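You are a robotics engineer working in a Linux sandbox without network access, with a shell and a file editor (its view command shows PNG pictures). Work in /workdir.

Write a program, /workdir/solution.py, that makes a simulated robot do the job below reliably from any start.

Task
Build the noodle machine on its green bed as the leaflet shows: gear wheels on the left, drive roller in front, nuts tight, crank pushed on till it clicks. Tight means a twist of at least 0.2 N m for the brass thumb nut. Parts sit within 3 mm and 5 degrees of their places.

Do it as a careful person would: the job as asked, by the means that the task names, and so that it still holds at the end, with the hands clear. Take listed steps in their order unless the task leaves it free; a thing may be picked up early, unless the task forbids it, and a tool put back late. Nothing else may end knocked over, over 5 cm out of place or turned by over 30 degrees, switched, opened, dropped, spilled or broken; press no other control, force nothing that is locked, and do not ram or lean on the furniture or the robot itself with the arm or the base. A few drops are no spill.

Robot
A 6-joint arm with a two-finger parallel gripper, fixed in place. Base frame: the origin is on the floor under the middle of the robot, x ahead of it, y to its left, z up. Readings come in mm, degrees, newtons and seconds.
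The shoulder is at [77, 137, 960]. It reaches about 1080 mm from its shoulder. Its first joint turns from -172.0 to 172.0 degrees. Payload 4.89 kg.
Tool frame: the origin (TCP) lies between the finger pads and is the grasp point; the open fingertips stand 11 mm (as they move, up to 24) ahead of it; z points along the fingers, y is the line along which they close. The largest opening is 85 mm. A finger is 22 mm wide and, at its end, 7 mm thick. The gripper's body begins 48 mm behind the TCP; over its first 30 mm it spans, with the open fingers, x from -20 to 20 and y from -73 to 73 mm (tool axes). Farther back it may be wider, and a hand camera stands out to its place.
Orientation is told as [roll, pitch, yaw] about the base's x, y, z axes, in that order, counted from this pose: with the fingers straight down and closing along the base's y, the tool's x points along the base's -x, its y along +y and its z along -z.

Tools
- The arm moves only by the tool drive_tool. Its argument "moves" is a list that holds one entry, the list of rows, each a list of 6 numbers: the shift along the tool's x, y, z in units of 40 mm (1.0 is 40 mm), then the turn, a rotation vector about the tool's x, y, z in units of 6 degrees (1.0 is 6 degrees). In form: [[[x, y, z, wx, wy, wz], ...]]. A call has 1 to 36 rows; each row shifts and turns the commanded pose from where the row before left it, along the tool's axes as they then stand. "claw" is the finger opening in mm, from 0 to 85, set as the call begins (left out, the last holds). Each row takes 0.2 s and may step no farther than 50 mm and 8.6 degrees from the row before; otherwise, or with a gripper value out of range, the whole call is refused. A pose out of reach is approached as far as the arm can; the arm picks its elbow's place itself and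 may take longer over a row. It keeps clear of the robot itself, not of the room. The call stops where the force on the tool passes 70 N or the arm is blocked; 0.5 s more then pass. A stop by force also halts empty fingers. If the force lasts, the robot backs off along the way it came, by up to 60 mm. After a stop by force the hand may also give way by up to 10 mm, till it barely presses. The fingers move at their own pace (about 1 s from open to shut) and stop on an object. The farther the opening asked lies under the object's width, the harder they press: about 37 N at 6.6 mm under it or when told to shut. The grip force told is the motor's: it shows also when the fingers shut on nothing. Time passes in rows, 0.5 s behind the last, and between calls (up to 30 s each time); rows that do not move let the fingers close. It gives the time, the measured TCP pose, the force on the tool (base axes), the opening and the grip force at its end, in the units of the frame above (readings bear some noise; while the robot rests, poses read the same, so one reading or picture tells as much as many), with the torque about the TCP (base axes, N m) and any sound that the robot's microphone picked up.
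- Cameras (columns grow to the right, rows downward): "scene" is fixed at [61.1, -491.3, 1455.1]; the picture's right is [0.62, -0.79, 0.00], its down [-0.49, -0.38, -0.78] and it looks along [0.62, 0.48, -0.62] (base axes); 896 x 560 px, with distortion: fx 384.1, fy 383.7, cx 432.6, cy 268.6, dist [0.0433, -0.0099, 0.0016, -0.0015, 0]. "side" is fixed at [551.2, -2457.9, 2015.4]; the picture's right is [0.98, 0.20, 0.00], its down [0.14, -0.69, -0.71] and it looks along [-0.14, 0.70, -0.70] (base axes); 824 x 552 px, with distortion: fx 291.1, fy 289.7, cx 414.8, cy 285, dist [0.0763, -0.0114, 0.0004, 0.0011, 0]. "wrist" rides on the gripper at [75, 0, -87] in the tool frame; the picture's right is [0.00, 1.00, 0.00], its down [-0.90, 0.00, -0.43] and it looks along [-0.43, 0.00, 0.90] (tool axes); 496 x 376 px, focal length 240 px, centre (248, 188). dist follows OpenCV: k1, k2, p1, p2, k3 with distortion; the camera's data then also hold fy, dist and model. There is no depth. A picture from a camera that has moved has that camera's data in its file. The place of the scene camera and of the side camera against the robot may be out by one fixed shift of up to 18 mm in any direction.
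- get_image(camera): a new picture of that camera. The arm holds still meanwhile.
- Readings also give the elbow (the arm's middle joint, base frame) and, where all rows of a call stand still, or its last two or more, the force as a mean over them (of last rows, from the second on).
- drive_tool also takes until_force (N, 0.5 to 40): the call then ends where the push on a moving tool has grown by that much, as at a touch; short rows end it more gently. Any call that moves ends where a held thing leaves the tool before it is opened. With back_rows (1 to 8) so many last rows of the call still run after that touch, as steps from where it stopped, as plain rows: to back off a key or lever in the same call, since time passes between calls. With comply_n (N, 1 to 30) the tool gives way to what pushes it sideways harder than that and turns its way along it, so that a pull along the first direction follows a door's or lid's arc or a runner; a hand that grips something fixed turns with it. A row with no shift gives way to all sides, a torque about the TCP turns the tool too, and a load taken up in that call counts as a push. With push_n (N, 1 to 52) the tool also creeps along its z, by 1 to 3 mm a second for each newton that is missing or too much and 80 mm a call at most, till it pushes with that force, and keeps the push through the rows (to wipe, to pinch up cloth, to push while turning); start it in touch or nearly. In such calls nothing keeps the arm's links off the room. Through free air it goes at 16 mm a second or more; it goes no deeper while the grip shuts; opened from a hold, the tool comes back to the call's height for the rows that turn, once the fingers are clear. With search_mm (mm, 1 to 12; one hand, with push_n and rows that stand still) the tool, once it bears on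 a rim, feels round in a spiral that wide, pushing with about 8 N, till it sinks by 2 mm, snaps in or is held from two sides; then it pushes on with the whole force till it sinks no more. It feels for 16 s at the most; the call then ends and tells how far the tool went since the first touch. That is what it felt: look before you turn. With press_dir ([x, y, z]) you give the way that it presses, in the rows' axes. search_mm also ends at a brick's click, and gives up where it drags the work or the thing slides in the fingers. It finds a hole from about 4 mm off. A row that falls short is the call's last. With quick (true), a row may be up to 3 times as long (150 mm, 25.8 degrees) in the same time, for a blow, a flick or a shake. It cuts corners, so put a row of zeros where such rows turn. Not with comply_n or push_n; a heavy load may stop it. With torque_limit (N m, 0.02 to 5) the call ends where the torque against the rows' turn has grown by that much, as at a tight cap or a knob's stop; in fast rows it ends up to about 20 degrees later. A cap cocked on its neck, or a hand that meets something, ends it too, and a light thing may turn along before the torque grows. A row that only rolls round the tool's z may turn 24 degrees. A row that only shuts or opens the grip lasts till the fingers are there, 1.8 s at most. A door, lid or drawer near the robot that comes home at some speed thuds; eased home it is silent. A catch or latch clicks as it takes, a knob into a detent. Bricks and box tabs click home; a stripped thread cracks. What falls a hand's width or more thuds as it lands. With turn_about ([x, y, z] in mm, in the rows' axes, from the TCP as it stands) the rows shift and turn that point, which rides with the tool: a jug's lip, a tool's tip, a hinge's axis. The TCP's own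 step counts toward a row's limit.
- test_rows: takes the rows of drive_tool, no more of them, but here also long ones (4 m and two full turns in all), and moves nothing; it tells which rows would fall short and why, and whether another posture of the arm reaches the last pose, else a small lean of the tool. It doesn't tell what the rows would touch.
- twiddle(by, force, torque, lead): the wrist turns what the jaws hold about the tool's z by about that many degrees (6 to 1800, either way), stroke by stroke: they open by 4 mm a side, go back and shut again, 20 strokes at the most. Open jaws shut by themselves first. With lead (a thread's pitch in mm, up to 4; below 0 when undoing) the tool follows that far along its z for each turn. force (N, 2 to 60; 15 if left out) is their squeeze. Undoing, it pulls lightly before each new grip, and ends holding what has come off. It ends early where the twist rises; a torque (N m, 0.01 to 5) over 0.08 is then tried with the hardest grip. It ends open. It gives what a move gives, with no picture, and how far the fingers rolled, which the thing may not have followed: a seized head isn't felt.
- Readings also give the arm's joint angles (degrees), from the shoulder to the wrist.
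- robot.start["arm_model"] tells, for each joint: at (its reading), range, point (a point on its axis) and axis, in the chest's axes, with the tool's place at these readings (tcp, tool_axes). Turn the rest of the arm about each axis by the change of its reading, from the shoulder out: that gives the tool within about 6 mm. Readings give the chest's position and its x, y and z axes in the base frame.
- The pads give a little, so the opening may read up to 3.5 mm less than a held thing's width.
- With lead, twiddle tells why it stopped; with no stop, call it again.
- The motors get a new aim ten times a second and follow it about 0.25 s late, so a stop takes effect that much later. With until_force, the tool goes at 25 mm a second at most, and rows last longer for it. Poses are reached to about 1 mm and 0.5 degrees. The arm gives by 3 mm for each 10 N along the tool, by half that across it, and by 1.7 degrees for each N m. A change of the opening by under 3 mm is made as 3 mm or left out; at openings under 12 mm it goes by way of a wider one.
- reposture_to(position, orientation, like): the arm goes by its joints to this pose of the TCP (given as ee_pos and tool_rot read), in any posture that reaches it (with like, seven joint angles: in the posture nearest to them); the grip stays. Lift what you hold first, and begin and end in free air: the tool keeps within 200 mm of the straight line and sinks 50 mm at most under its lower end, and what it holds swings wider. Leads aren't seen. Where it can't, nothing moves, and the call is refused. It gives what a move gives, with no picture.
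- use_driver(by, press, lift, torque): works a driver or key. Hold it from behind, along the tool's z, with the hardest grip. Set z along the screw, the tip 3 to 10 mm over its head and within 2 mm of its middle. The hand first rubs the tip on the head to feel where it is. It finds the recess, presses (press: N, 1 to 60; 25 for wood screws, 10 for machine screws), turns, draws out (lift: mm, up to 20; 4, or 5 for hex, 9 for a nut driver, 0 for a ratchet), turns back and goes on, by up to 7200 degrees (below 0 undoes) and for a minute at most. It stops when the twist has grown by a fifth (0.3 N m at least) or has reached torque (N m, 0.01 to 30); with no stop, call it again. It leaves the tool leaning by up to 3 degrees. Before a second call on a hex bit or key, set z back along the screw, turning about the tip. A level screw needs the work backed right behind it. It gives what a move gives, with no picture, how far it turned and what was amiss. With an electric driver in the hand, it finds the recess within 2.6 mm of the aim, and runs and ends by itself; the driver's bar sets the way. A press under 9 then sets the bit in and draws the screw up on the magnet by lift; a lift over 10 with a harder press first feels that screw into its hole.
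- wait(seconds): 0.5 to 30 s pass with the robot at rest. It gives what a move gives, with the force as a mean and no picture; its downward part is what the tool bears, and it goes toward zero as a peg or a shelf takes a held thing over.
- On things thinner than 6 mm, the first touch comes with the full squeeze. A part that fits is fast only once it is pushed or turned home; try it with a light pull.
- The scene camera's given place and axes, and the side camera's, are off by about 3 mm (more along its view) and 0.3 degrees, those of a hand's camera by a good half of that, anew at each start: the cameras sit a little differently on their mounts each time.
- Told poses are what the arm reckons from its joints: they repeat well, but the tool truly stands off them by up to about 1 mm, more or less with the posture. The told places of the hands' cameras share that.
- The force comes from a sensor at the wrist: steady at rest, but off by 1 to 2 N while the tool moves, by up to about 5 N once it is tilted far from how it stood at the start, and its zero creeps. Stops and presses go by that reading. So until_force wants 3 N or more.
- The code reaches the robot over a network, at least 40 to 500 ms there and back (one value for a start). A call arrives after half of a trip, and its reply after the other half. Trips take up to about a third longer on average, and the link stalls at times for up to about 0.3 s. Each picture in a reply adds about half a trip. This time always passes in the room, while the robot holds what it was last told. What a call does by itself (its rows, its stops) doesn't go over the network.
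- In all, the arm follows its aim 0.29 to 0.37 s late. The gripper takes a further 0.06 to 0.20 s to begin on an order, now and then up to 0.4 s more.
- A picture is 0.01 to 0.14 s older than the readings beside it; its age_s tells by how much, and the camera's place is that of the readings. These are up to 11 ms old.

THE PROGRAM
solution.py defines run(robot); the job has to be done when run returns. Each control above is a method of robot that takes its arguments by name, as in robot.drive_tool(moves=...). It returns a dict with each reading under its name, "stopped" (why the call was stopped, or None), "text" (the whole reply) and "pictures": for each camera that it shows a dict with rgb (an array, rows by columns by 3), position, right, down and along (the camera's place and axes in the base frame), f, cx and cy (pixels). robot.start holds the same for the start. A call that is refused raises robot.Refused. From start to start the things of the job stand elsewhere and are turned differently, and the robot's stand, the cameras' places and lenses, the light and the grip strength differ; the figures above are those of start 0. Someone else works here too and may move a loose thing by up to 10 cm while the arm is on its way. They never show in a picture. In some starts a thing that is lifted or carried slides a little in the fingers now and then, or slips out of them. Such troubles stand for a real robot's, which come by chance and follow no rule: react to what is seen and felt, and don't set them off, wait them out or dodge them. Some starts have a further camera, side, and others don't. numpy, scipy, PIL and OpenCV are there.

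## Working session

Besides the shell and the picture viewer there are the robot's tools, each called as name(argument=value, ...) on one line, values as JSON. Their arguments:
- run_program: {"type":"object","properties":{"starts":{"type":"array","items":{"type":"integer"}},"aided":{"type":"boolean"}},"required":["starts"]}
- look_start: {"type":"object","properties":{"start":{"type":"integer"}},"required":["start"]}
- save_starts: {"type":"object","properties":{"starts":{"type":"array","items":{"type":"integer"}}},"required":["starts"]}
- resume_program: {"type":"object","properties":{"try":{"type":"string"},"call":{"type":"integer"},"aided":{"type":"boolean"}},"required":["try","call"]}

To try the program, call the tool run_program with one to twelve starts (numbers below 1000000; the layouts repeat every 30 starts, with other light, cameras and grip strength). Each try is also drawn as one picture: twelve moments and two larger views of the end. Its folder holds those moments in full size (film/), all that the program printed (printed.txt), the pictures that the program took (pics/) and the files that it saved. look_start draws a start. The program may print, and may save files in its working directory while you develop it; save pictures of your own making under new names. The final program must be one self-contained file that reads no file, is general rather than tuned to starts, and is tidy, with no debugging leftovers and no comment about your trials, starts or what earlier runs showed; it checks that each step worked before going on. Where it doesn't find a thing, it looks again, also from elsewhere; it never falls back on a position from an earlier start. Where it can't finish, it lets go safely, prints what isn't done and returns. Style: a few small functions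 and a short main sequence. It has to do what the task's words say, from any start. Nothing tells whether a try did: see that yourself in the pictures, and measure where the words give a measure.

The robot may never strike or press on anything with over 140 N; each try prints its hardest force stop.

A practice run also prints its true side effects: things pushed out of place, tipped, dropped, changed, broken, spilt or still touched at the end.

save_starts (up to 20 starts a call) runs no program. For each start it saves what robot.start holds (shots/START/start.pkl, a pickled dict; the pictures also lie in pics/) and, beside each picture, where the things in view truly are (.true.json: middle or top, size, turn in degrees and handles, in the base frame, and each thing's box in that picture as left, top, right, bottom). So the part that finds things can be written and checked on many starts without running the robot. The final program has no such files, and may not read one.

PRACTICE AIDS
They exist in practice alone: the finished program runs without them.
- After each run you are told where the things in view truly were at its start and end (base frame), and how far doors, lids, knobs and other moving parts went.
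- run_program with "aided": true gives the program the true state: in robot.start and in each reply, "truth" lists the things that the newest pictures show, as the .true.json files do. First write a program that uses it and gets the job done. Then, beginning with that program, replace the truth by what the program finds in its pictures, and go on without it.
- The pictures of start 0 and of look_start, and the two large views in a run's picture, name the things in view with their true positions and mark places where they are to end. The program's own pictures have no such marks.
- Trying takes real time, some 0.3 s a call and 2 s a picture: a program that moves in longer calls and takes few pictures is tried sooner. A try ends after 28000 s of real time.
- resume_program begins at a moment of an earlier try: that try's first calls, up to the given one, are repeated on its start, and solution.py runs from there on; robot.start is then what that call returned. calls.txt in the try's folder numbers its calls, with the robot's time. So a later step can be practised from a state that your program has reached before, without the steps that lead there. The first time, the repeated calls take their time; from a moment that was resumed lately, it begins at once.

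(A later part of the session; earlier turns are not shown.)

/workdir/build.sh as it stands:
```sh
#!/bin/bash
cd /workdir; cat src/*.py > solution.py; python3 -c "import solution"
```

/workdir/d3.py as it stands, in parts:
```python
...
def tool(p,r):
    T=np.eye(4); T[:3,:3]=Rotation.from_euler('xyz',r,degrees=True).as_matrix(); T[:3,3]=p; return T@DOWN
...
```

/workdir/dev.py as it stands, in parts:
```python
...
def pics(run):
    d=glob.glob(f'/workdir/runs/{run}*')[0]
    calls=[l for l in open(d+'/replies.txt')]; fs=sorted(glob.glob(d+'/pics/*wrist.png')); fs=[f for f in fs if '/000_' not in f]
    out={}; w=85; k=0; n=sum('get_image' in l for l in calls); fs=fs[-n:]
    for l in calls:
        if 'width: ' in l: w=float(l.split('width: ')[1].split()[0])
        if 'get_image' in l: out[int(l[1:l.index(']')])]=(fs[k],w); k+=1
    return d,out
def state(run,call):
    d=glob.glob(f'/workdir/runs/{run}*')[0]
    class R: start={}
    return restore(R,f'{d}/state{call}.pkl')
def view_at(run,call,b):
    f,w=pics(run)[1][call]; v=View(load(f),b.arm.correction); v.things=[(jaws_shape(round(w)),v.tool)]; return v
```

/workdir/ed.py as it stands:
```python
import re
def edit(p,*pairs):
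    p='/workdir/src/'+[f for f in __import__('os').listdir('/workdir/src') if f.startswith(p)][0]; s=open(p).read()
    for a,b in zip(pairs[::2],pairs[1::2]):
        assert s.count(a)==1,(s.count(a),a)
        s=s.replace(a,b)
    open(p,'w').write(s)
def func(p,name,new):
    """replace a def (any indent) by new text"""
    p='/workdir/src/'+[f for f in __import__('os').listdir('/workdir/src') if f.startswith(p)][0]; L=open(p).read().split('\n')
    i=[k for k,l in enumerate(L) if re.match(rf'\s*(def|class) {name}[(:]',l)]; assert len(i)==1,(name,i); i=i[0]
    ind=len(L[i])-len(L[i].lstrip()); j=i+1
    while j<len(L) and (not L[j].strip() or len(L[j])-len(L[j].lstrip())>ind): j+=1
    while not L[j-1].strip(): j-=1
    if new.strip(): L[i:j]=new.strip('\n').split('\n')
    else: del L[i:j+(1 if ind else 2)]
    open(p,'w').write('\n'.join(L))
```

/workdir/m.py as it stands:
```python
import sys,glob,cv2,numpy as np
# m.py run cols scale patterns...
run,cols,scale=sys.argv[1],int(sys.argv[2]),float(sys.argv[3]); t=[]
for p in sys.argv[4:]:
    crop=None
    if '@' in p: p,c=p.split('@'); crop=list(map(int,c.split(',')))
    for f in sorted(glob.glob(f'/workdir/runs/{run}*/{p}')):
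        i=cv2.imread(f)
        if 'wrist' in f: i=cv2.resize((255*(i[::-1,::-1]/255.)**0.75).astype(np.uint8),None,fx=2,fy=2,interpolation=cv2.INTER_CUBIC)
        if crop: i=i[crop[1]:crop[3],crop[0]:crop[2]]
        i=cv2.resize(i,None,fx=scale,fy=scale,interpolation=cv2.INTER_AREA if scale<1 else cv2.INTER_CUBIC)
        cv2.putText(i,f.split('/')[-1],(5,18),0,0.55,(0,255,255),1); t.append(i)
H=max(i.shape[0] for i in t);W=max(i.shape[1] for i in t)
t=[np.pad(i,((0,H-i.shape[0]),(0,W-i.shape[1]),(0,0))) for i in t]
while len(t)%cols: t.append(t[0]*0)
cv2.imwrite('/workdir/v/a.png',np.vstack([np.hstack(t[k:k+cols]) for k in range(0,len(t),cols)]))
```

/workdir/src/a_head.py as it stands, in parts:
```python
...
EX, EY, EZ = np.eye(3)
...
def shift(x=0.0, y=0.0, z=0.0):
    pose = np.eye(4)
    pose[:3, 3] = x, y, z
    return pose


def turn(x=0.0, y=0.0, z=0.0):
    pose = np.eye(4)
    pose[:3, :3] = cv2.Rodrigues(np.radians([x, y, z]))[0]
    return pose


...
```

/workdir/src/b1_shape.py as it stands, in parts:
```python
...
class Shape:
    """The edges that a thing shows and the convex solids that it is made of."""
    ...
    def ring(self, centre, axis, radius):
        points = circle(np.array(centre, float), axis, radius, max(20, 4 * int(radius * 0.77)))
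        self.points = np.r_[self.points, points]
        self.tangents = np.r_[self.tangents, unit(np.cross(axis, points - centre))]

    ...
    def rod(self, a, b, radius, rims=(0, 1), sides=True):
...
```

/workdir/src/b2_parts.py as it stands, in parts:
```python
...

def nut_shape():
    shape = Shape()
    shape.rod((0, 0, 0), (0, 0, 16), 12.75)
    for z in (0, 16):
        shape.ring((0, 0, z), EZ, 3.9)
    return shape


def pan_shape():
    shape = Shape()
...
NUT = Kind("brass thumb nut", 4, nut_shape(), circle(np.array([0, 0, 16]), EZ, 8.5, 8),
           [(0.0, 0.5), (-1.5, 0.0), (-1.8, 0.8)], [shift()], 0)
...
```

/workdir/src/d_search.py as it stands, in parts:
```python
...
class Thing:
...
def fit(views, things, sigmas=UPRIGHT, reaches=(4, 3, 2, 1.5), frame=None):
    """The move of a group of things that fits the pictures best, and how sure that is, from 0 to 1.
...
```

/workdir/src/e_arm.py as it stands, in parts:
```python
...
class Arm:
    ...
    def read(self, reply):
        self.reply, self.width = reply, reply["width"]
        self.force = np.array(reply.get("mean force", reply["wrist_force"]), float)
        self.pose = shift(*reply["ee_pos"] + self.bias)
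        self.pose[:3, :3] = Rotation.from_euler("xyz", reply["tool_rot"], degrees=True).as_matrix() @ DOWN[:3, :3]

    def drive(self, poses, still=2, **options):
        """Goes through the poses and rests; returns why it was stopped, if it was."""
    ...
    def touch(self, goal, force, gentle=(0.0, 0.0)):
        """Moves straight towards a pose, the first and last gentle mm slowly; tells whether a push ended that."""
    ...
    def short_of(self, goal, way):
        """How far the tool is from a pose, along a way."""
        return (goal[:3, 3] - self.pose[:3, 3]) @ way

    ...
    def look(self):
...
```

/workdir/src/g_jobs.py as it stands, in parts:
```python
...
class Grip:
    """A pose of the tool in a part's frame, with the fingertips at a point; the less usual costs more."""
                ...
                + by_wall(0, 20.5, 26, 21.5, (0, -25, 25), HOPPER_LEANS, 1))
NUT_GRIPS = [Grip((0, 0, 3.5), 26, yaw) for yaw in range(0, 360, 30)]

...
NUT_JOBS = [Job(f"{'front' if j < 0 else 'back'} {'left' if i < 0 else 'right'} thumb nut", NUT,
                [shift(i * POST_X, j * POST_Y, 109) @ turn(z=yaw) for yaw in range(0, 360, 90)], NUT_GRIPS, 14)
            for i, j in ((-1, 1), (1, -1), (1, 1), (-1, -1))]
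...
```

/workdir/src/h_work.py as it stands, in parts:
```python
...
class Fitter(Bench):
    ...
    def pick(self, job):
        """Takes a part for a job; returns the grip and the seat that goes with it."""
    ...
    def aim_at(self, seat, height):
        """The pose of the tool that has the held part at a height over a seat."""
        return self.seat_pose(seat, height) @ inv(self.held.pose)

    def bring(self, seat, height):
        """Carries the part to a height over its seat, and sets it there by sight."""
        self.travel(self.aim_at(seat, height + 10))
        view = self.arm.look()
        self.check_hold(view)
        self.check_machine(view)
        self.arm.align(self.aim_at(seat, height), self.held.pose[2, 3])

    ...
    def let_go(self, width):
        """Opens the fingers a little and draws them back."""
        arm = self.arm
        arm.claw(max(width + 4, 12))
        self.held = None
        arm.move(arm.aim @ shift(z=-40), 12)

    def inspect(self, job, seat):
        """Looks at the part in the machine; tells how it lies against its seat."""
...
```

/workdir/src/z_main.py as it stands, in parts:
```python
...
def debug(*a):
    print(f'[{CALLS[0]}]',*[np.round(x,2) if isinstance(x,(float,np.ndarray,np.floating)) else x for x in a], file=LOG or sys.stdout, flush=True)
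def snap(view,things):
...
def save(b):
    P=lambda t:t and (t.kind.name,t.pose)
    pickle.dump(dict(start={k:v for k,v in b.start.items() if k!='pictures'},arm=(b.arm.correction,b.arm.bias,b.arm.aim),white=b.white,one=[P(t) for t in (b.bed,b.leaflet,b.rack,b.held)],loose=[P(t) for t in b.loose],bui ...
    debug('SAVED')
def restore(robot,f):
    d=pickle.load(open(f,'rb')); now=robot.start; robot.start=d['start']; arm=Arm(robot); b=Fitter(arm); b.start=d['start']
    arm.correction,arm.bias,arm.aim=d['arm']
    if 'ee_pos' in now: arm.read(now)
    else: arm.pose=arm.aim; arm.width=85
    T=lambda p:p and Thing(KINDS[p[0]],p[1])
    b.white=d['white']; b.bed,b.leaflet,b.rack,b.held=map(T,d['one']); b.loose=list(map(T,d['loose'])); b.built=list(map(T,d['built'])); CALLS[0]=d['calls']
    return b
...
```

```bash
cd /workdir && grep -v '  see\|travel' runs/013_start0/log.txt | cut -c1-170
```

```text
[112] ===== back noodle comb
[112] choose 2.0 0.0 [ 0.   -0.   24.49] [-0.  0. -1.]
[114] rack 0.69 [-0.01 -0.14  0.08 -0.    0.   -0.  ]
[114] choose 2.0 0.0 [ 0.   -0.   24.49] [-0.  0. -1.]
[117] gripped 6.0 [ 0.41 -0.21  0.37] [-0.61 -0.62 -0.63  0.1   0.    0.08]
[119] hold 0.83 [ 0.71 -0.04 -0.83 -0.2   0.11  0.04] 6.0 [ 0.41  0.16 -0.33]
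[121] hold 0.81 [-0.84  0.19  2.05  1.28  1.28  0.09] 6.0 [ 0.74 -0.36 -0.53]
[121] machine 0.42 [ 0.06  0.1  -0.12 -0.    0.    0.02]
[123] fall 14.0 [ 0.2   0.15  0.67 -0.13  0.29  0.09]
[124] lowered -0.57 [ 0.33 -0.1   0.16] False
[128] machine 0.45 [-0.07 -0.06 -0.11  0.   -0.    0.02]
[128] inspect back noodle comb 0.92 [ 0.77 -1.01 -0.06 -0.13 -0.52 -0.22]
[128] SAVED
[128] ===== front noodle comb
[128] choose 2.0 0.0 [ 0.   -0.   24.49] [-0.  0. -1.]
[130] rack 0.76 [-0.1   0.13  0.21 -0.    0.   -0.04]
[130] choose 2.0 0.0 [ 0.   -0.   24.49] [-0.  0. -1.]
[133] gripped 6.0 [ 0.51 -0.08  0.22] [-0.08 -0.23  0.21 -0.4   0.1   0.17]
[135] hold 0.76 [ 0.24  0.27 -0.66  1.06 -0.14  0.05] 6.0 [ 0.34 -0.46 -0.17]
[137] hold 0.91 [-0.3   0.05  0.93  0.68  0.3   0.02] 6.0 [ 0.91 -0.4  -0.33]
[137] machine 0.41 [-0.2  -0.18 -0.05  0.   -0.   -0.07]
[138] fall 15.0 [-0.13  0.49  0.42  0.33 -0.04 -0.02]
[139] lowered -0.3 [ 0.43 -0.05  0.46] False
[143] machine 0.53 [0.24 0.08 0.21 0.   0.   0.03]
[143] inspect front noodle comb 0.94 [-0.21 -0.26  0.7   0.67 -0.14 -0.16]
[143] SAVED
[143] ===== left bearing block
[143] choose 5.0 0.0 [ 0.  -0.  41.7] [-0.  0. -1.]
[145] choose 5.0 0.0 [ 0.  -0.  41.7] [-0.  0. -1.]
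[148] gripped 20.0 [ 0.55 -0.3   0.5 ] [-0.79  0.7   0.08 -0.2  -0.3  -0.06]
[150] hold 0.85 [ 0.88  0.03 -0.27  0.12  0.63  0.08] 20.0 [ 0.59 -0.11 -2.57]
[152] hold 0.83 [ 0.02  0.01 -0.07  0.13  0.08  0.04] 20.0 [ 0.64 -0.22 -2.28]
[152] machine 0.56 [ 0.06  0.05  0.05  0.    0.   -0.04]
[153] fall 0.0 [ 0.33 -0.13  0.22 -0.25 -0.18  0.12]
[154] lowered 0.37 [ 0.59 -0.51  3.29] False
[158] machine 0.49 [-0.21 -0.02 -0.04  0.   -0.    0.09]
[158] inspect left bearing block 0.82 [-0.22 -0.57  0.21  0.04 -0.35 -0.21]
[158] SAVED
[158] ===== right bearing block
[158] choose 4.0 1.0 [ 6.13  0.   40.89] [-0.26  0.   -0.97]
[160] choose 4.0 1.0 [ 6.13  0.   40.89] [-0.26  0.   -0.97]
[163] gripped 20.0 [ 1.21 -0.64  0.54] [-1.15 -0.5  -0.38  0.05 -0.1  -0.17]
[165] hold 0.82 [ 0.86  0.    0.53 -0.39  1.   -0.19] 20.0 [ 1.35 -0.76 -2.19]
[167] hold 0.79 [ 0.03 -0.   -0.27  0.38  0.48  0.22] 20.0 [-0.04 -0.33 -1.77]
[167] machine 0.46 [-0.05 -0.11 -0.41  0.    0.    0.  ]
[170] fall 0.0 [ 0.16  0.3   0.24  0.14  0.19 -0.16]
[171] lowered 0.81 [-0.4 -0.2 -1.5] True
[175] machine 0.44 [-0.   -0.14  0.05 -0.   -0.   -0.06]
[175] inspect right bearing block 0.8 [ 0.12  0.24  0.9   0.39  0.57 -0.01]
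[175] SAVED
[175] ===== back short smooth roller
[175] choose 4.31 0.0 [ 0.   -0.   15.71] [-0.  0. -1.]
[177] rack 0.62 [-0.07 -0.19  0.19  0.    0.   -0.08]
[177] choose 4.24 0.0 [ 0.   -0.   15.71] [-0.  0. -1.]
[180] gripped 34.3 [ 0.45 -0.36  0.54] [ 0.4  -0.48 -0.18  0.1   0.1   0.21]
[182] hold 0.63 [-0.16  0.04  0.43 -0.11 -0.08 -0.27] 34.3 [ 0.19 -0.22 -3.84]
[184] hold 0.66 [ 0.05 -0.08 -0.28  0.24  0.26  0.07] 34.3 [ 0.75 -0.51 -3.44]
[184] machine 0.47 [ 0.48  0.37 -0.09 -0.    0.    0.15]
[185] fall 0.0 [-0.4  -0.1  -0.51  0.31  0.37  0.29]
[186] lowered 0.91 [0.08 0.01 1.52] False
[190] machine 0.45 [ 0.06  0.03  0.03  0.    0.   -0.04]
[190] inspect back short smooth roller 0.67 [-0.83 -0.   -0.45  0.   -0.03 -0.34]
[190] SAVED
[190] ===== front long drive roller
[190] choose 5.0 0.0 [ 0.   -0.   15.71] [-0.  0. -1.]
[192] rack 0.66 [ 0.37 -0.25  0.3   0.    0.    0.11]
[192] choose 5.0 0.0 [ 0.   -0.   15.71] [-0.  0. -1.]
[195] gripped 34.3 [ 0.44 -0.06  0.55] [-1.39  0.02 -0.19  0.2   0.1   0.07]
[197] hold 0.63 [ 0.91  0.01  1.01 -0.04 -0.47 -0.05] 34.3 [ 0.58 -0.33 -3.59]
[199] hold 0.73 [ 0.07 -0.02 -0.3   0.08  0.27  0.  ] 34.3 [ 3.37 -0.83 -4.64]
[199] machine 0.36 [-0.21 -0.07 -0.1   0.   -0.    0.12]
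[201] fall 0.0 [ 0.26  0.31  0.45 -0.18 -0.09 -0.07]
[202] lowered 0.86 [ 3.19 -0.89  0.98] True
[206] machine 0.38 [ 0.29 -0.09  0.43  0.    0.   -0.08]
[206] inspect front long drive roller 0.66 [ 0.35  0.19  0.2   0.   -0.36  0.41]
[206] SAVED
[206] ===== left top bar
[206] choose 4.0 0.0 [-0.   0.  29.7] [ 0.  0. -1.]
[208] choose 4.0 0.0 [-0.   0.  29.7] [ 0.  0. -1.]
[211] gripped 20.0 [0.21 0.   0.26] [-0.33 -0.48  0.11 -0.   -0.1  -0.16]
[213] hold 0.77 [ 0.82  0.   -0.23  0.05  0.12  0.24] 20.0 [ 0.4  -0.07 -0.93]
[215] hold 0.82 [-0.06 -0.05  0.21 -0.23 -0.26 -0.07] 20.0 [ 0.72 -0.06 -0.76]
[215] machine 0.4 [-0.45 -0.13 -0.24 -0.    0.   -0.1 ]
[217] fall 5.0 [ 0.09  0.12 -0.34  0.12 -0.13 -0.14]
[218] lowered 0.74 [ 0.54 -0.18 -0.52] False
[222] machine 0.38 [ 0.05  0.11  0.06 -0.   -0.   -0.1 ]
[222] inspect left top bar 0.67 [-0.65 -0.17  1.39 -0.07 -0.42  0.54]
[222] SAVED
[222] ===== right top bar
[222] choose 4.1 0.0 [ 0.  -0.  29.7] [-0.  0. -1.]
[224] choose 4.1 0.0 [ 0.  -0.  29.7] [-0.  0. -1.]
[227] gripped 20.0 [ 0.27 -0.07  0.33] [ 0.35 -0.48 -0.27 -0.   -0.   -0.18]
[229] hold 0.89 [-0.17 -0.01  0.68 -0.01 -0.14  0.01] 20.0 [ 0.33  0.13 -1.13]
[231] hold 0.87 [-0.03  0.    0.03 -0.04 -0.02  0.04] 20.0 [ 0.6  -0.17 -0.67]
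[231] machine 0.31 [-0.11 -0.13 -0.22  0.    0.   -0.  ]
[233] fall 4.0 [ 0.03 -0.34  0.7   0.15  0.05  0.03]
[234] lowered 0.6 [ 0.62 -0.2   1.02] False
[238] machine 0.34 [ 0.54  0.09 -0.03  0.    0.    0.02]
[238] inspect right top bar 0.73 [0.57 0.4  1.8  0.33 0.55 0.08]
[238] SAVED
```

View /workdir/runs/013_start0/film.png

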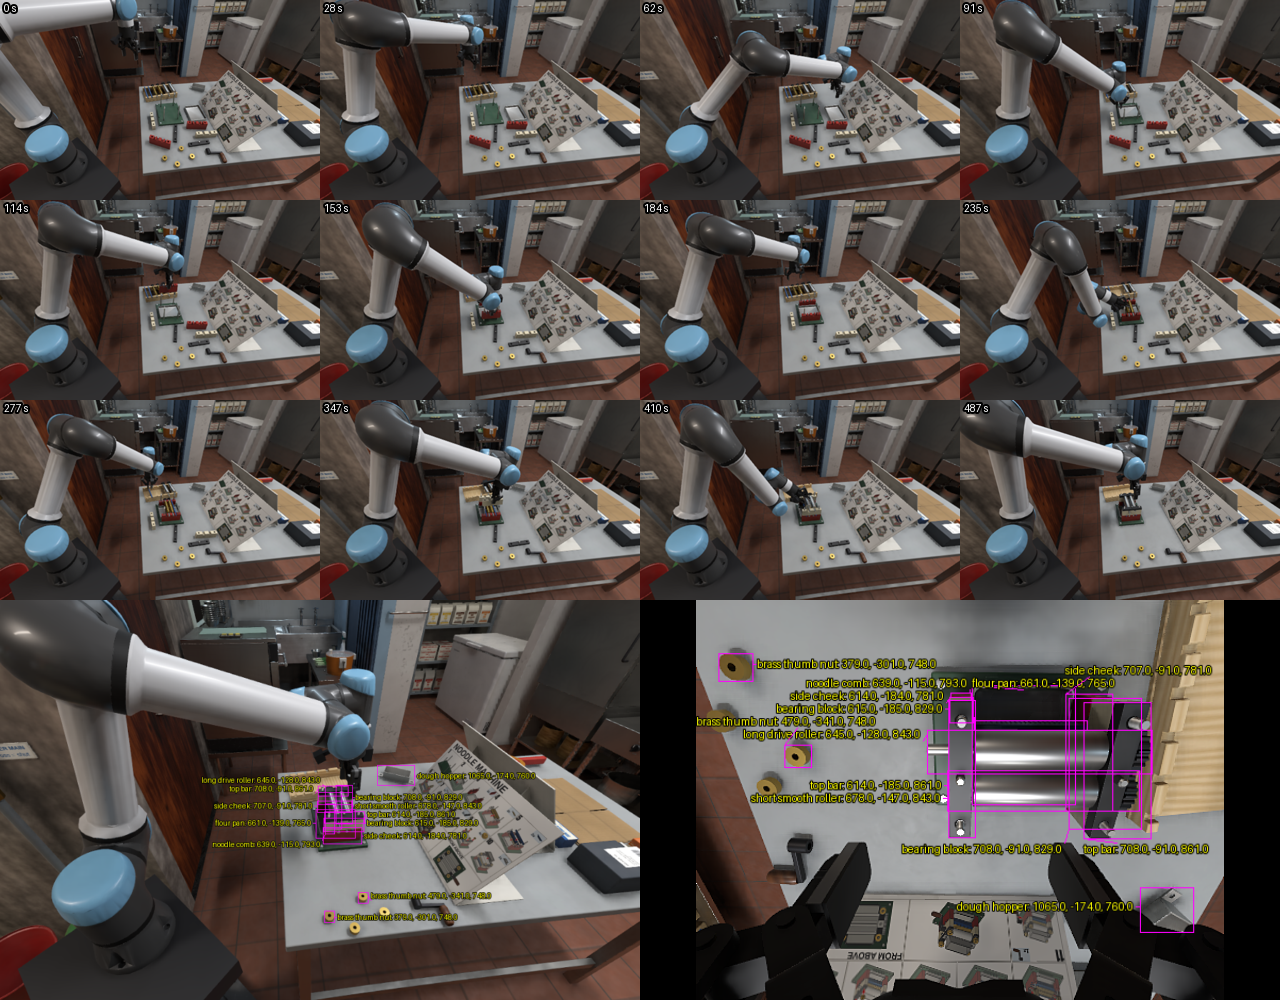

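```bash
cd /workdir && tail -3 runs/013_start0/calls.txt | cut -c1-150; cat > exp.py <<'E'
b=restore(robot,'/workdir/runs/013_start0/state238.pkl'); arm=b.arm
job=NUT_JOBS[0]
grip,seat=b.pick(job)
b.bring(seat,job.entry+4)
goal=b.aim_at(seat,0)
Z=lambda: arm.short_of(goal,-EZ)
arm.touch(goal,4,(20,0)); debug('touch',Z(),arm.force)
snap(arm.look(),[])
for k in range(3):
    arm.drive([arm.aim@turn(z=6*(i+1)) for i in range(15)],push_n=6); arm.aim=arm.pose; debug('turn',Z(),arm.force,arm.reply['torque'])
for k in range(6):
    r=robot.twiddle(by=720,force=15,torque=0.3,lead=1.25); arm.read(r); arm.aim=arm.pose; debug('tw',Z(),arm.force,r['text'].split('\n')[-2:],[k for k in r])
    snap(arm.look(),[])
    if r['stopped']: break
b.let_go(grip.width); b.inspect(job,seat); save(b)
E
```

```text
236 484.9 s drive_tool
237 486.5 s drive_tool
238 486.6 s get_image
```

resume_program(try="013_start0", call=238)

```text
start 0: the program ran to its end; ended at 507 s after 8 calls; force stops 0; side effects: none; picture: runs/014_start0/film.png
truly, at the start (base frame, mm): flour pan middle [772.0, -282.0, 751.0], turned -43.0 degrees; side cheek middle [430.0, -232.0, 768.0], turned 109.0 degrees; bearing block middle [530.0, -99.0, 760.0], turned 47.0 degrees; top bar middle [547.0, -263.0, 752.0], turned 30.0 degrees; side cheek middle [665.0, -341.0, 768.0], turned -53.0 degrees; bearing block middle [642.0, -411.0, 760.0], turned -47.0 degrees; top bar middle [571.0, -402.0, 752.0], turned -42.0 degrees; noodle comb middle [714.0, 117.0, 773.0], turned -128.0 degrees; noodle comb middle [740.0, 97.0, 773.0], turned -128.0 degrees; grooved roller middle [773.0, 77.0, 780.0], turned -38.0 degrees; grooved roller middle [809.0, 50.0, 780.0], turned -38.0 degrees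; long drive roller middle [843.0, 12.0, 780.0], turned -38.0 degrees; short smooth roller middle [891.0, -13.0, 780.0], turned -38.0 degrees; dough hopper middle [1065.0, -174.0, 760.0], turned 104.0 degrees; brass thumb nut middle [379.0, -301.0, 748.0], turned -157.0 degrees; brass thumb nut middle [479.0, -341.0, 748.0], turned -160.0 degrees
truly, at the end (base frame, mm): flour pan middle [661.0, -139.0, 765.0], turned 45.0 degrees; side cheek middle [707.0, -91.0, 781.0], turned 135.0 degrees; bearing block middle [615.0, -185.0, 829.0], turned -45.0 degrees; top bar middle [708.0, -91.0, 861.0], turned -44.0 degrees; side cheek middle [614.0, -184.0, 781.0], turned -45.0 degrees; bearing block middle [708.0, -91.0, 829.0], turned -45.0 degrees; top bar middle [614.0, -185.0, 861.0], turned -45.0 degrees; noodle comb middle [682.0, -160.0, 793.0], turned -135.0 degrees; noodle comb middle [639.0, -115.0, 793.0], turned -135.0 degrees; grooved roller middle [673.0, -143.0, 803.0], turned -45.0 degrees; grooved roller middle [654.0, -125.0, 803.0], turned -45.0 degrees; long drive roller middle [645.0, -128.0, 843.0], turned -45.0 degrees; short smooth roller middle [678.0, -147.0, 843.0], turned -45.0 degrees; dough hopper middle [1065.0, -174.0, 760.0], turned 104.0 degrees; brass thumb nut middle [478.0, -252.0, 748.0], turned -170.0 degrees; brass thumb nut middle [479.0, -341.0, 748.0], turned -160.0 degrees
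ions)
                     ^^^^^^^^^^^^^^^^^^^^^^^^^^^^^^^^^^^^^^^^^^^^
  File "solution.py", line 731, in follow
    raise Trouble(f"the arm was stopped: {stopped}")
<run_path>.Trouble: the arm was stopped: stopped in row 12: the held thing left the tool; the commanded pose is now the measured one

real 32
```

```bash
cd /workdir && cat runs/014_start0/log.txt | grep -v '^  ' | cut -c1-170; cut -c1-330 runs/014_start0/replies.txt; python3 m.py 014_start0 2 0.7 's*.jpg'
```

```text
[238] choose 5.0 0.0 [-0.   0.  26.9] [ 0.  0. -1.]
[238] travel 25.0 980.53 876.78
[240]   see brass thumb nut 0.76 [-0.55 -0.51  0.   -0.  ]
[240]   see brass thumb nut 0.76 [-0.72  0.06 -0.   -0.  ]
[240]   see brass thumb nut 0.73 [-0.14 -0.29  0.02 -0.  ]
[240] choose 5.0 0.0 [-0.   0.  26.9] [ 0.  0. -1.]
[240] travel 25.0 877.46 830.0
[243] gripped 23.9 [0.27 0.13 0.35] [-0.1   0.62 -0.28  0.2  -0.   -0.2 ]
[245] hold 0.73 [ 0.43  0.02  0.    0.04  0.14 -0.  ] 23.9 [ 0.41  0.04 -0.63]
[245] travel 25.0 930.0 930.0
Traceback (most recent call last):
<run_path>.Trouble: the arm was stopped: stopped in row 12: the held thing left the tool; the commanded pose is now the measured one
[239] drive_tool {'claw': 85} 16 t: 494.2 | ee_pos: [379.6, -301.9, 877.6] | tool_rot: [-0.1, 0.2, 0.2] | wrist_force: [0.3, 0.3, 0.2] | mean force: [0.23, -0.03, -0.1] | torque: [-0.03, 0.03, 0.02] | width: 85.3 | gripper_force: 0.1 | joint angles: [-61.0, 4.0, 0.0, 128.4, 132.3, 90.2, -61.2] | elbow: [80.0, -22.1, 1384.0] | jo
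[240] get_image {'camera': 'wrist'} 0 taken
[241] drive_tool {'claw': 36} 5 t: 496.9 | ee_pos: [378.8, -300.5, 801.9] | tool_rot: [-0.3, 0.0, 0.2] | wrist_force: [0.3, -0.2, -0.5] | mean force: [0.53, -0.39, -0.48] | torque: [0.03, 0.03, 0.02] | width: 36.4 | gripper_force: 0.0 | joint angles: [-61.1, 14.0, 0.0, 133.0, 147.3, 90.1, -61.3] | elbow: [115.9, -87.0, 1372.3] |
[242] drive_tool {'until_force': 6} 9 t: 499.5 | ee_pos: [378.8, -300.6, 767.0] | tool_rot: [-0.3, 0.0, 0.2] | wrist_force: [0.2, -0.3, 0.5] | mean force: [0.4, -0.06, 0.11] | torque: [0.04, 0.0, 0.0] | width: 36.4 | gripper_force: 0.1 | joint angles: [-61.1, 19.7, 0.0, 134.1, 154.0, 90.1, -61.3] | elbow: [134.9, -122.0, 1359.9]
[243] drive_tool {'claw': 0} 1 t: 501.1 | ee_pos: [378.8, -300.6, 767.2] | tool_rot: [-0.2, 0.0, 0.2] | wrist_force: [0.6, -0.1, 0.6] | mean force: [0.27, 0.13, 0.35] | torque: [0.04, 0.07, 0.0] | width: 23.9 | gripper_force: 37.0 | joint angles: [-61.1, 19.6, 0.0, 134.1, 153.9, 90.1, -61.3] | elbow: [134.9, -122.0, 1359.9] | jo
[244] drive_tool {} 6 t: 503.0 | ee_pos: [379.0, -300.7, 792.2] | tool_rot: [-0.3, 0.0, 0.2] | wrist_force: [0.5, 0.3, -0.7] | mean force: [0.41, 0.04, -0.63] | torque: [-0.04, 0.06, 0.0] | width: 23.9 | gripper_force: 37.3 | joint angles: [-61.1, 15.6, 0.0, 133.3, 149.1, 90.1, -61.3] | elbow: [121.1, -95.8, 1368.9] | joints all
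[245] get_image {'camera': 'wrist'} 0 taken
[246] drive_tool {} 25 t: 506.9 | ee_pos: [521.9, -230.4, 930.4] | tool_rot: [0.0, 0.0, -17.8] | wrist_force: [0.3, -0.3, -0.2] | torque: [0.03, 0.02, 0.02] | width: 0.0 | gripper_force: 29.7 | joint angles: [-41.5, 8.9, 0.0, 113.0, 121.9, 90.0, -23.7] | elbow: [114.1, -38.0, 1380.0] | joints allow a turn about the tool's z of: 
```

View /workdir/v/a.png

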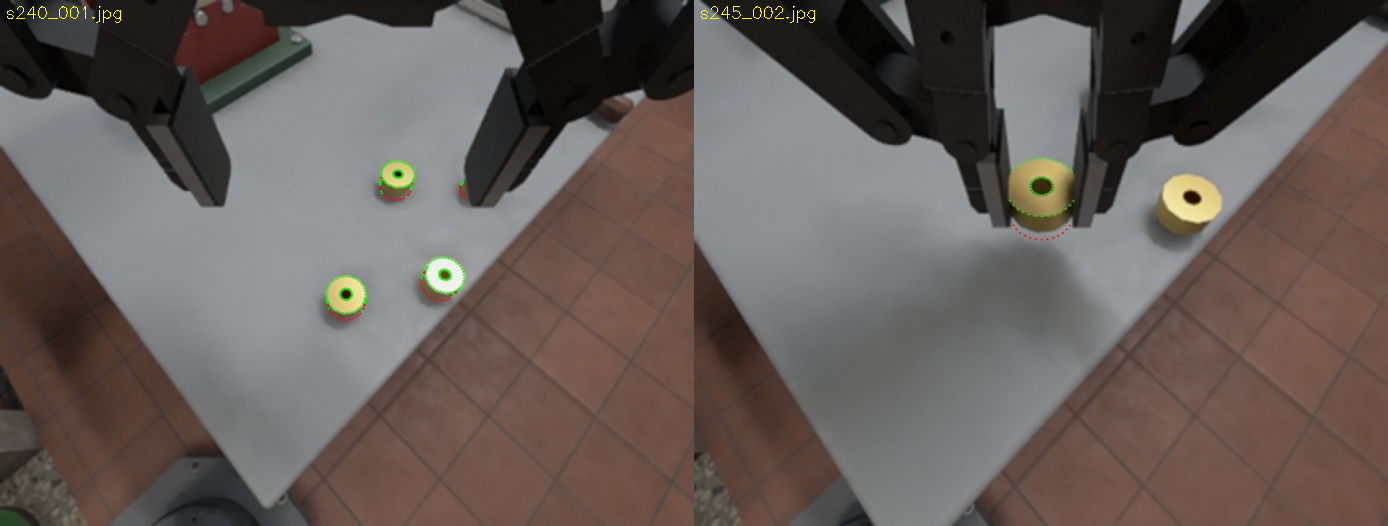

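```bash
cd /workdir && cat > d13.py <<'E'
from dev import *
b=state('013_start0',238)
t=[]
for run,call,c in (('014_start0',245,(215,175,285,255)),('014_start0',240,(90,130,290,290))):
    v=view_at(run,call,b); im=(255*(cv2.imread(pics(run)[1][call][0])/255.)**0.7).astype(np.uint8)[c[1]:c[3],c[0]:c[2]][::-1,::-1]
    t.append(cv2.resize(im,None,fx=640/im.shape[0],fy=640/im.shape[0],interpolation=cv2.INTER_CUBIC))
cv2.imwrite('v/a.png',np.hstack(t))
E
python3 d13.py; cat dimfit.py | head -40
```

```text
from d7 import *
def dimfit(build,dims,free,groups,cal,fitcal=False,psig=(5,5,1,.01,.01,3),reaches=(6,4,3,2,2,1.5,1.5,1.5)):
    """groups: list of [pose, [views]]"""
    dims=dict(dims); cal=np.array(cal,float); poses=[g[0] for g in groups]
    nf=len(free); N=nf+6+6*len(groups)
    sig=np.r_[[2]*nf,([3,3,3,.2,.2,.2] if fitcal else [1e-4]*6),np.tile(psig,len(groups))]
    x=np.zeros(N)
    def model(x):
        d=dict(dims)
        for i,k in enumerate(free): d[k]+=x[i]
        sh=build(**d); out=[]
        for gi,(p,vs) in enumerate(groups):
            pose=p@nudge(x[nf+6+6*gi:nf+12+6*gi])
            for v in vs:
                out.append((v,sh,pose))
        return out,d
    def px(x):
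        res=[]
        for v,sh,pose in model(x)[0]:
            eye=apply(inv(pose),v.pose[:3,3]); P,T=sh.edges(eye); res.append((v,sh,pose,eye,P,T,v.project(apply(pose,P))))
        return res
    for reach in reaches:
        base=px(x); ms=[];ns=[];O=[];C=[]
        for v,sh,pose,eye,P,T,u in base:
            m=~sh.hides(P,eye)&v.shows(apply(pose,P)); al=unit(v.project(apply(pose,P+.1*T))-u); n=al[:,::-1]*(-1,1)
            o,c=v.find_edges(u[m],n[m],reach); ms.append(m);ns.append(n[m]);O.append(o);C.append(c)
        O=np.concatenate(O);C=np.concatenate(C)
        J=np.zeros((len(O),N))
        for i in range(N):
            if sig[i]<1e-3: continue
            e=np.zeros(N);e[i]=1e-4
            J[:,i]=np.concatenate([((b[-1][m]-a[-1][m])*n).sum(1) for a,b,m,n in zip(base,px(x+e),ms,ns)])/1e-4
        ch=np.zeros(N)
        for _ in range(8):
            w=C/(1+((O-J@ch)/(0.25*reach))**2)**2
            H=J.T*w@J+np.diag(sig**-2.); ch=np.linalg.solve(H,J.T@(w*O)-x/sig**2)
        x=x+ch
    out,d=model(x); sd=np.sqrt(np.diag(inv(H)))*0.5
    r=O-J@ch
    print(build.__name__,'inl',round((C*(abs(r)<.8)).mean(),2),'rms',round(np.sqrt((w*r*r).sum()/w.sum()),2),' '.join(f'{k}={d[k]:.2f}({sd[i]:.2f})' for i,k in enumerate(free)))
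```

View /workdir/v/a.png

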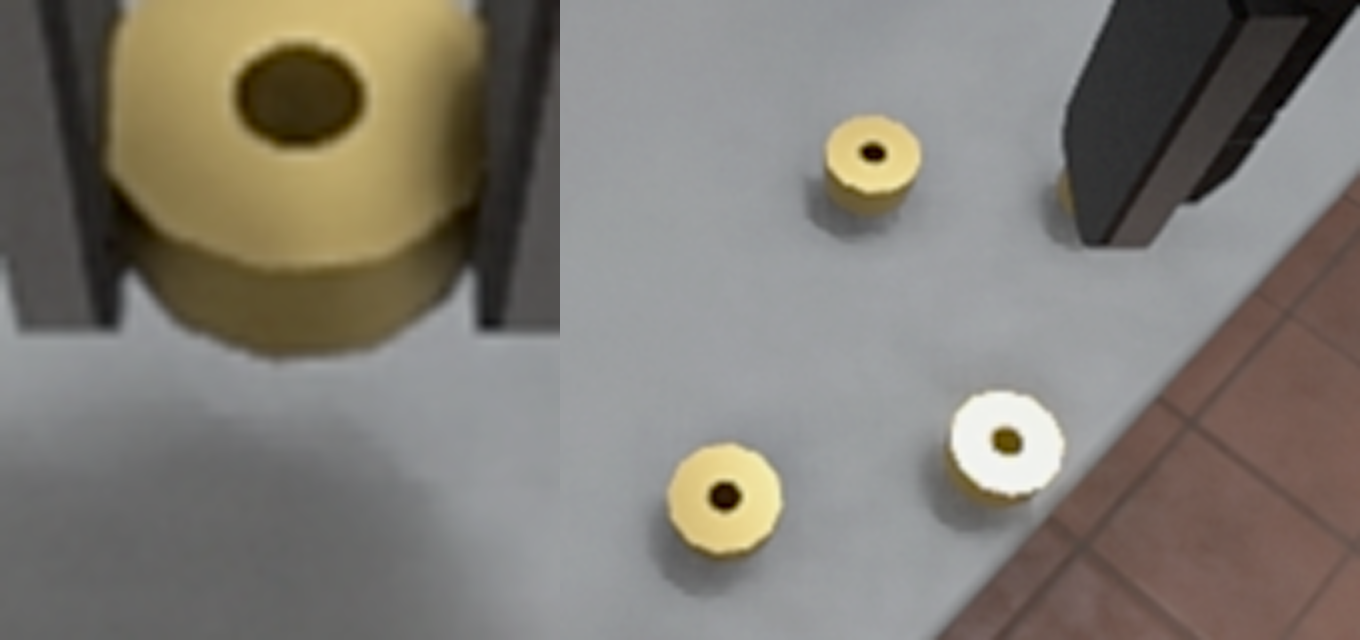

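```bash
cd /workdir && cat > d13.py <<'E'
from dev import *
b=state('013_start0',238)
vs=[view_at('014_start0',240,b)]+[view_at('013_start0',c,b) for c in (238,)]
for lo in (2,3,4,5,6,7):
  for r in (12.5,12.75):
    s=Shape(); s.rod((0,0,lo),(0,0,16),r); s.ring((0,0,16),EZ,3.9); NUT.shape=s
    out=[]
    for t in b.loose:
        if t.kind is NUT:
            out.append(fit(vs[:1],[Thing(NUT,t.pose)],(2,2,.1,.01,.01,.01),(3,2,1.5))[1])
    v=view_at('014_start0',245,b); m,su=fit([v],[Thing(NUT,v.tool@inv(NUT_GRIPS[0].tool))],(2,.5,.3,.01,.01,.01),(3,2,1.5),v.tool)
    print(lo,r,np.array(out),round(su,2))
E
python3 d13.py
```

```text
2 12.5 [0.81 0.14 0.77 0.66] 0.75
2 12.75 [0.8  0.14 0.79 0.73] 0.74
3 12.5 [0.82 0.14 0.8  0.67] 0.72
3 12.75 [0.82 0.14 0.82 0.81] 0.75
4 12.5 [0.82 0.08 0.81 0.69] 0.76
4 12.75 [0.88 0.08 0.85 0.84] 0.72
5 12.5 [0.87 0.08 0.85 0.71] 0.92
5 12.75 [0.89 0.08 0.86 0.85] 0.91
6 12.5 [0.9  0.06 0.8  0.65] 0.86
6 12.75 [0.88 0.06 0.86 0.85] 0.91
7 12.5 [0.9  0.03 0.79 0.61] 0.72
7 12.75 [0.89 0.04 0.81 0.84] 0.74
```

```bash
cd /workdir && python3 - <<'E'
from ed import *
func('b2','nut_shape','''
def nut_shape():
    shape = Shape()
    shape.rod((0, 0, 5.4), (0, 0, 16), 12.75)
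    shape.rod((0, 0, 0), (0, 0, 5.4), 8, rims=(0,))
    for z in (0, 16):
        shape.ring((0, 0, z), EZ, 3.9)
    return shape
''')
edit('g_',"Grip((0, 0, 3.5), 26, yaw)","Grip((0, 0, 2.5), 25, yaw)")
E
./build.sh; tail -2 runs/014_start0/calls.txt; cat > exp.py <<'E'
b=restore(robot,'/workdir/runs/013_start0/state238.pkl'); arm=b.arm; arm.aim=arm.pose; CALLS[0]=246
t=min((t for t in b.loose if t.kind is NUT),key=lambda t:norm(t.pose[:2,3]-(379,-301))); t.pose=shift(478,-252,740)
b.loose.remove(t); b.loose.insert(0,t)
job=NUT_JOBS[0]
grip,seat=b.pick(job)
b.bring(seat,job.entry+4); save(b)
goal=b.aim_at(seat,0)
Z=lambda: arm.short_of(goal,-EZ)
arm.touch(goal,4,(20,0)); debug('touch',Z(),arm.force)
snap(arm.look(),[])
for k in range(3):
    arm.drive([arm.aim@turn(z=6*(i+1)) for i in range(10)],push_n=6); arm.aim=arm.pose; debug('turn',Z(),arm.force,arm.reply['torque'])
for k in range(6):
    r=robot.twiddle(by=720,force=15,torque=0.3,lead=1.25); arm.read(r); arm.aim=arm.pose; debug('tw',Z(),arm.force,r['text'].split('\n')[-2:],[k for k in r])
    snap(arm.look(),[])
    if r['stopped']: break
b.let_go(grip.width); b.inspect(job,seat); save(b)
E
```

```text
245 503.1 s get_image
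246 506.9 s drive_tool
```

resume_program(try="014_start0", call=246)

```text
start 0: the program ran to its end; ended at 518 s after 2 calls; force stops 0; side effects: none; picture: runs/015_start0/film.png
truly, at the start (base frame, mm): flour pan middle [772.0, -282.0, 751.0], turned -43.0 degrees; side cheek middle [430.0, -232.0, 768.0], turned 109.0 degrees; bearing block middle [530.0, -99.0, 760.0], turned 47.0 degrees; top bar middle [547.0, -263.0, 752.0], turned 30.0 degrees; side cheek middle [665.0, -341.0, 768.0], turned -53.0 degrees; bearing block middle [642.0, -411.0, 760.0], turned -47.0 degrees; top bar middle [571.0, -402.0, 752.0], turned -42.0 degrees; noodle comb middle [714.0, 117.0, 773.0], turned -128.0 degrees; noodle comb middle [740.0, 97.0, 773.0], turned -128.0 degrees; grooved roller middle [773.0, 77.0, 780.0], turned -38.0 degrees; grooved roller middle [809.0, 50.0, 780.0], turned -38.0 degrees; long drive roller middle [843.0, 12.0, 780.0], turned -38.0 degrees; short smooth roller middle [891.0, -13.0, 780.0], turned -38.0 degrees; dough hopper middle [1065.0, -174.0, 760.0], turned 104.0 degrees; brass thumb nut middle [379.0, -301.0, 748.0], turned -157.0 degrees; brass thumb nut middle [479.0, -341.0, 748.0], turned -160.0 degrees
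truly, at the end (base frame, mm): flour pan middle [660.0, -140.0, 765.0], turned 45.0 degrees; side cheek middle [707.0, -91.0, 781.0], turned 135.0 degrees; bearing block middle [615.0, -185.0, 829.0], turned -45.0 degrees; top bar middle [708.0, -91.0, 861.0], turned -44.0 degrees; side cheek middle [614.0, -184.0, 781.0], turned -45.0 degrees; bearing block middle [708.0, -91.0, 829.0], turned -45.0 degrees; top bar middle [614.0, -185.0, 861.0], turned -45.0 degrees; noodle comb middle [681.0, -159.0, 794.0], turned -135.0 degrees; noodle comb middle [639.0, -115.0, 793.0], turned -135.0 degrees; grooved roller middle [673.0, -143.0, 803.0], turned -45.0 degrees; grooved roller middle [654.0, -125.0, 803.0], turned -45.0 degrees; long drive roller middle [645.0, -128.0, 843.0], turned -45.0 degrees; short smooth roller middle [678.0, -147.0, 843.0], turned -45.0 degrees; dough hopper middle [1065.0, -174.0, 760.0], turned 104.0 degrees; brass thumb nut middle [479.0, -341.0, 748.0], turned -160.0 degrees; brass thumb nut middle [393.0, -367.0, 748.0], turned 150.0 degrees
ot,fresh=fresh))
    ~~~~^^^^^^^^^^^^^^^^^^^^^^^^^^^^^^^^^^^^^^^^^^^^^^^^^^^^^^^^^^^^^^^^^^^^^^^^
  File "<string>", line 5, in <module>
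  File "solution.py", line 1151, in pick
    raise Trouble(f"the {job.kind.name} is not where it was")
<run_path>.Trouble: the brass thumb nut is not where it was

real 16
```

```bash
cd /workdir && cat runs/015_start0/log.txt | grep -v '^  ' | cut -c1-420; grep twiddle runs/015_start0/replies.txt | sed 's/| elbow.*chest axes[^|]*//' | cut -c1-700; python3 m.py 015_start0 3 0.55 's*.jpg'
```

```text
[246] choose 5.0 0.0 [-0.    0.   25.96] [ 0.  0. -1.]
[246] travel 25.0 917.92 910.0
[248]   see brass thumb nut 0.02 [0.16 0.26 0.   0.  ]
[248]   see brass thumb nut 0.84 [-0.15  0.01  0.01 -0.  ]
[248]   see brass thumb nut 0.84 [-0.33  0.06  0.02 -0.  ]
[248]   see brass thumb nut 0.86 [ 0.11 -0.34  0.   -0.  ]
Traceback (most recent call last):
<run_path>.Trouble: the brass thumb nut is not where it was
```

View /workdir/v/a.png

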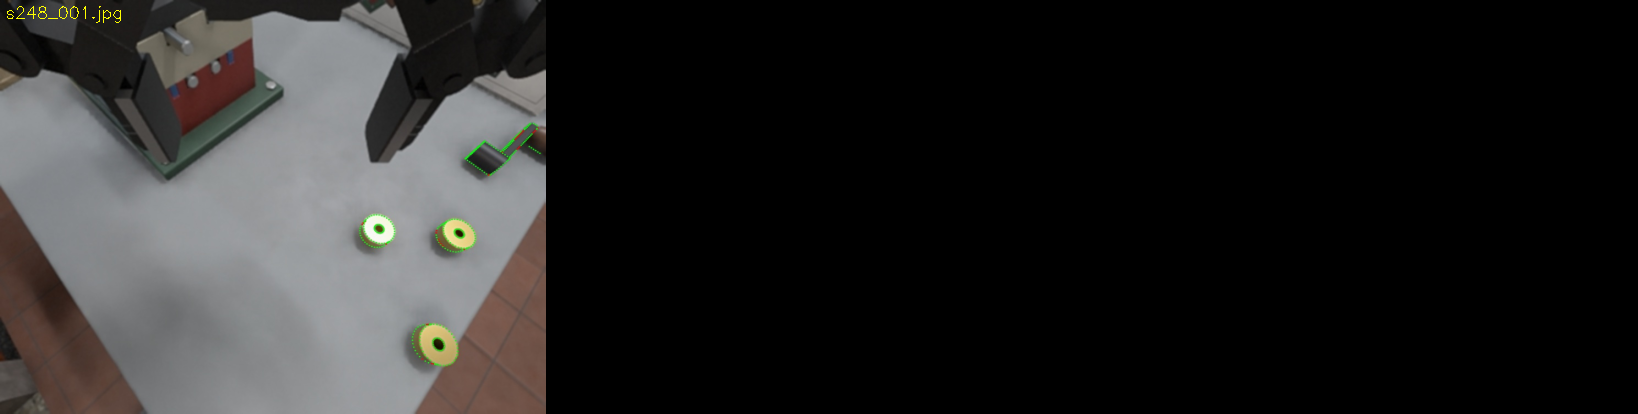

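```bash
cd /workdir && ls runs/015_start0/film runs/014_start0/film; python3 - <<'E'
import cv2,glob,numpy as np
fs=[sorted(glob.glob('/workdir/runs/014_start0/film/*'))[-1],sorted(glob.glob('/workdir/runs/015_start0/film/*'))[-1]]
a=[cv2.imread(f'/workdir/runs/{r}_start0/film.png')[600:] for r in ('014','015')]
cv2.imwrite('v/a.png',np.vstack(a))
E
```

```text
runs/014_start0/film:
00_0s.png
01_28s.png
02_62s.png
03_91s.png
04_114s.png
05_153s.png
06_184s.png
07_235s.png
08_277s.png
09_347s.png
10_410s.png
11_507s.png

runs/015_start0/film:
00_486s.png
01_486s.png
02_486s.png
03_518s.png
04_518s.png
05_518s.png
06_518s.png
07_518s.png
08_518s.png
09_518s.png
10_518s.png
11_518s.png
```

View /workdir/v/a.png

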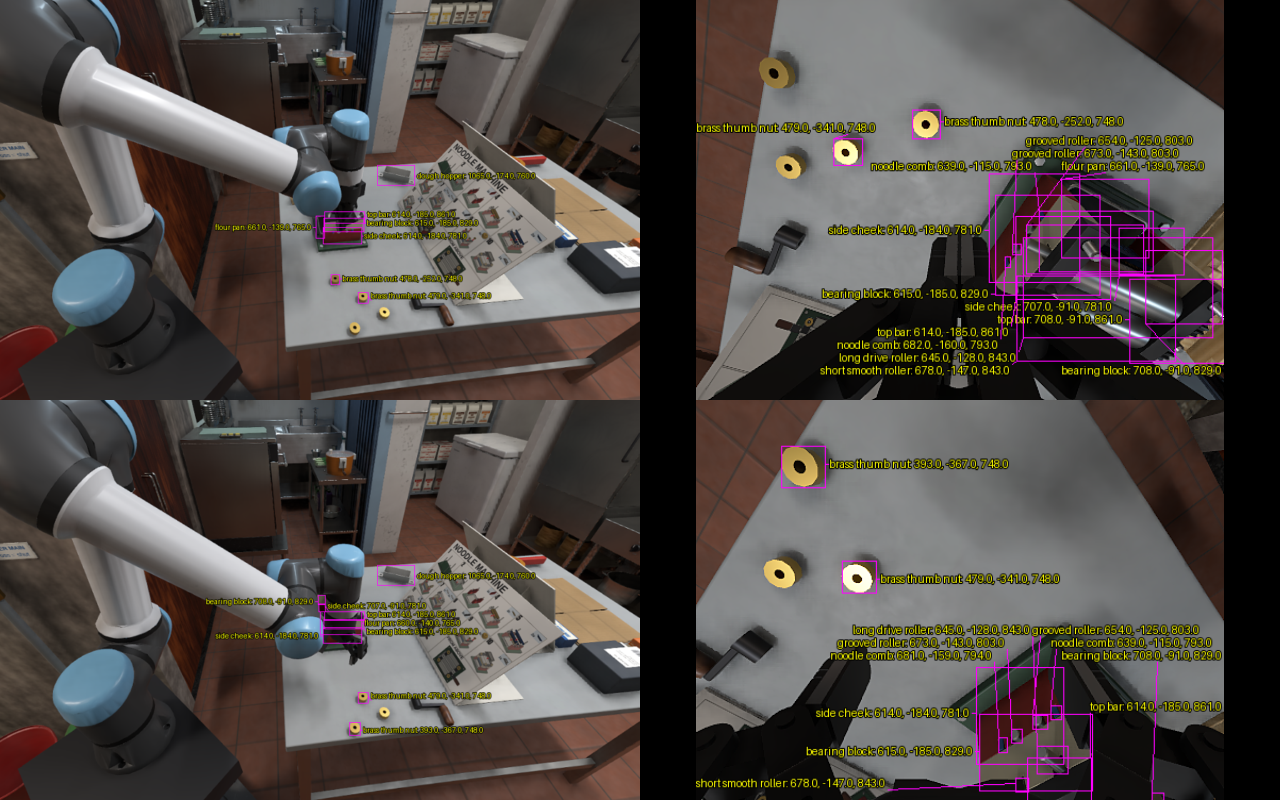

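```bash
cd /workdir && cat > exp.py <<'E'
b=restore(robot,'/workdir/runs/013_start0/state238.pkl'); arm=b.arm
job=NUT_JOBS[0]
for k in range(3):
    try:
        grip,seat=b.pick(job)
        b.bring(seat,job.entry+4); save(b); break
    except Trouble as e:
        debug('TROUBLE',e); b.held=None
goal=b.aim_at(seat,0)
Z=lambda: arm.short_of(goal,-EZ)
arm.touch(goal,4,(20,0)); debug('touch',Z(),arm.force)
snap(arm.look(),[])
for k in range(3):
    arm.drive([arm.aim@turn(z=6*(i+1)) for i in range(6)],push_n=6); arm.aim=arm.pose; debug('turn',Z(),arm.force,arm.reply['torque'])
for k in range(6):
    r=robot.twiddle(by=720,force=15,torque=0.3,lead=1.25); arm.read(r); arm.aim=arm.pose; debug('tw',Z(),arm.force,r['text'].split('\n')[-2:],[k for k in r])
    snap(arm.look(),[])
    if r['stopped']: break
b.let_go(grip.width); b.inspect(job,seat); save(b)
E
```

```text
(no output)
```

resume_program(try="013_start0", call=238)

```text
start 0: the program ran to its end; ended at 693 s after 27 calls; force stops 0; side effects: none; picture: runs/016_start0/film.png
truly, at the start (base frame, mm): flour pan middle [772.0, -282.0, 751.0], turned -43.0 degrees; side cheek middle [430.0, -232.0, 768.0], turned 109.0 degrees; bearing block middle [530.0, -99.0, 760.0], turned 47.0 degrees; top bar middle [547.0, -263.0, 752.0], turned 30.0 degrees; side cheek middle [665.0, -341.0, 768.0], turned -53.0 degrees; bearing block middle [642.0, -411.0, 760.0], turned -47.0 degrees; top bar middle [571.0, -402.0, 752.0], turned -42.0 degrees; noodle comb middle [714.0, 117.0, 773.0], turned -128.0 degrees; noodle comb middle [740.0, 97.0, 773.0], turned -128.0 degrees; grooved roller middle [773.0, 77.0, 780.0], turned -38.0 degrees; grooved roller middle [809.0, 50.0, 780.0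], turned -38.0 degrees; long drive roller middle [843.0, 12.0, 780.0], turned -38.0 degrees; short smooth roller middle [891.0, -13.0, 780.0], turned -38.0 degrees; dough hopper middle [1065.0, -174.0, 760.0], turned 104.0 degrees; brass thumb nut middle [379.0, -301.0, 748.0], turned -157.0 degrees; brass thumb nut middle [479.0, -341.0, 748.0], turned -160.0 degrees
truly, at the end (base frame, mm): flour pan middle [661.0, -139.0, 765.0], turned 45.0 degrees; side cheek middle [707.0, -91.0, 781.0], turned 135.0 degrees; bearing block middle [615.0, -185.0, 829.0], turned -45.0 degrees; top bar middle [708.0, -92.0, 861.0], turned -44.0 degrees; side cheek middle [614.0, -184.0, 781.0], turned -45.0 degrees; bearing block middle [708.0, -91.0, 829.0], turned -45.0 degrees; top bar middle [614.0, -185.0, 861.0], turned -45.0 degrees; noodle comb middle [682.0, -160.0, 793.0], turned -135.0 degrees; noodle comb middle [639.0, -115.0, 793.0], turned -135.0 degrees; grooved roller middle [673.0, -143.0, 803.0], turned -45.0 degrees; long drive roller middle [645.0, -128.0, 843.0], turned -45.0 degrees; short smooth roller middle [678.0, -147.0, 843.0], turned -45.0 degrees; dough hopper middle [1065.0, -174.0, 760.0], turned 104.0 degrees; brass thumb nut middle [740.0, -124.0, 871.0], turned 141.0 degrees; brass thumb nut middle [479.0, -341.0, 748.0], turned -160.0 degrees; brass thumb nut middle [393.0, -367.0, 748.0], turned 150.0 degrees
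real 361
```

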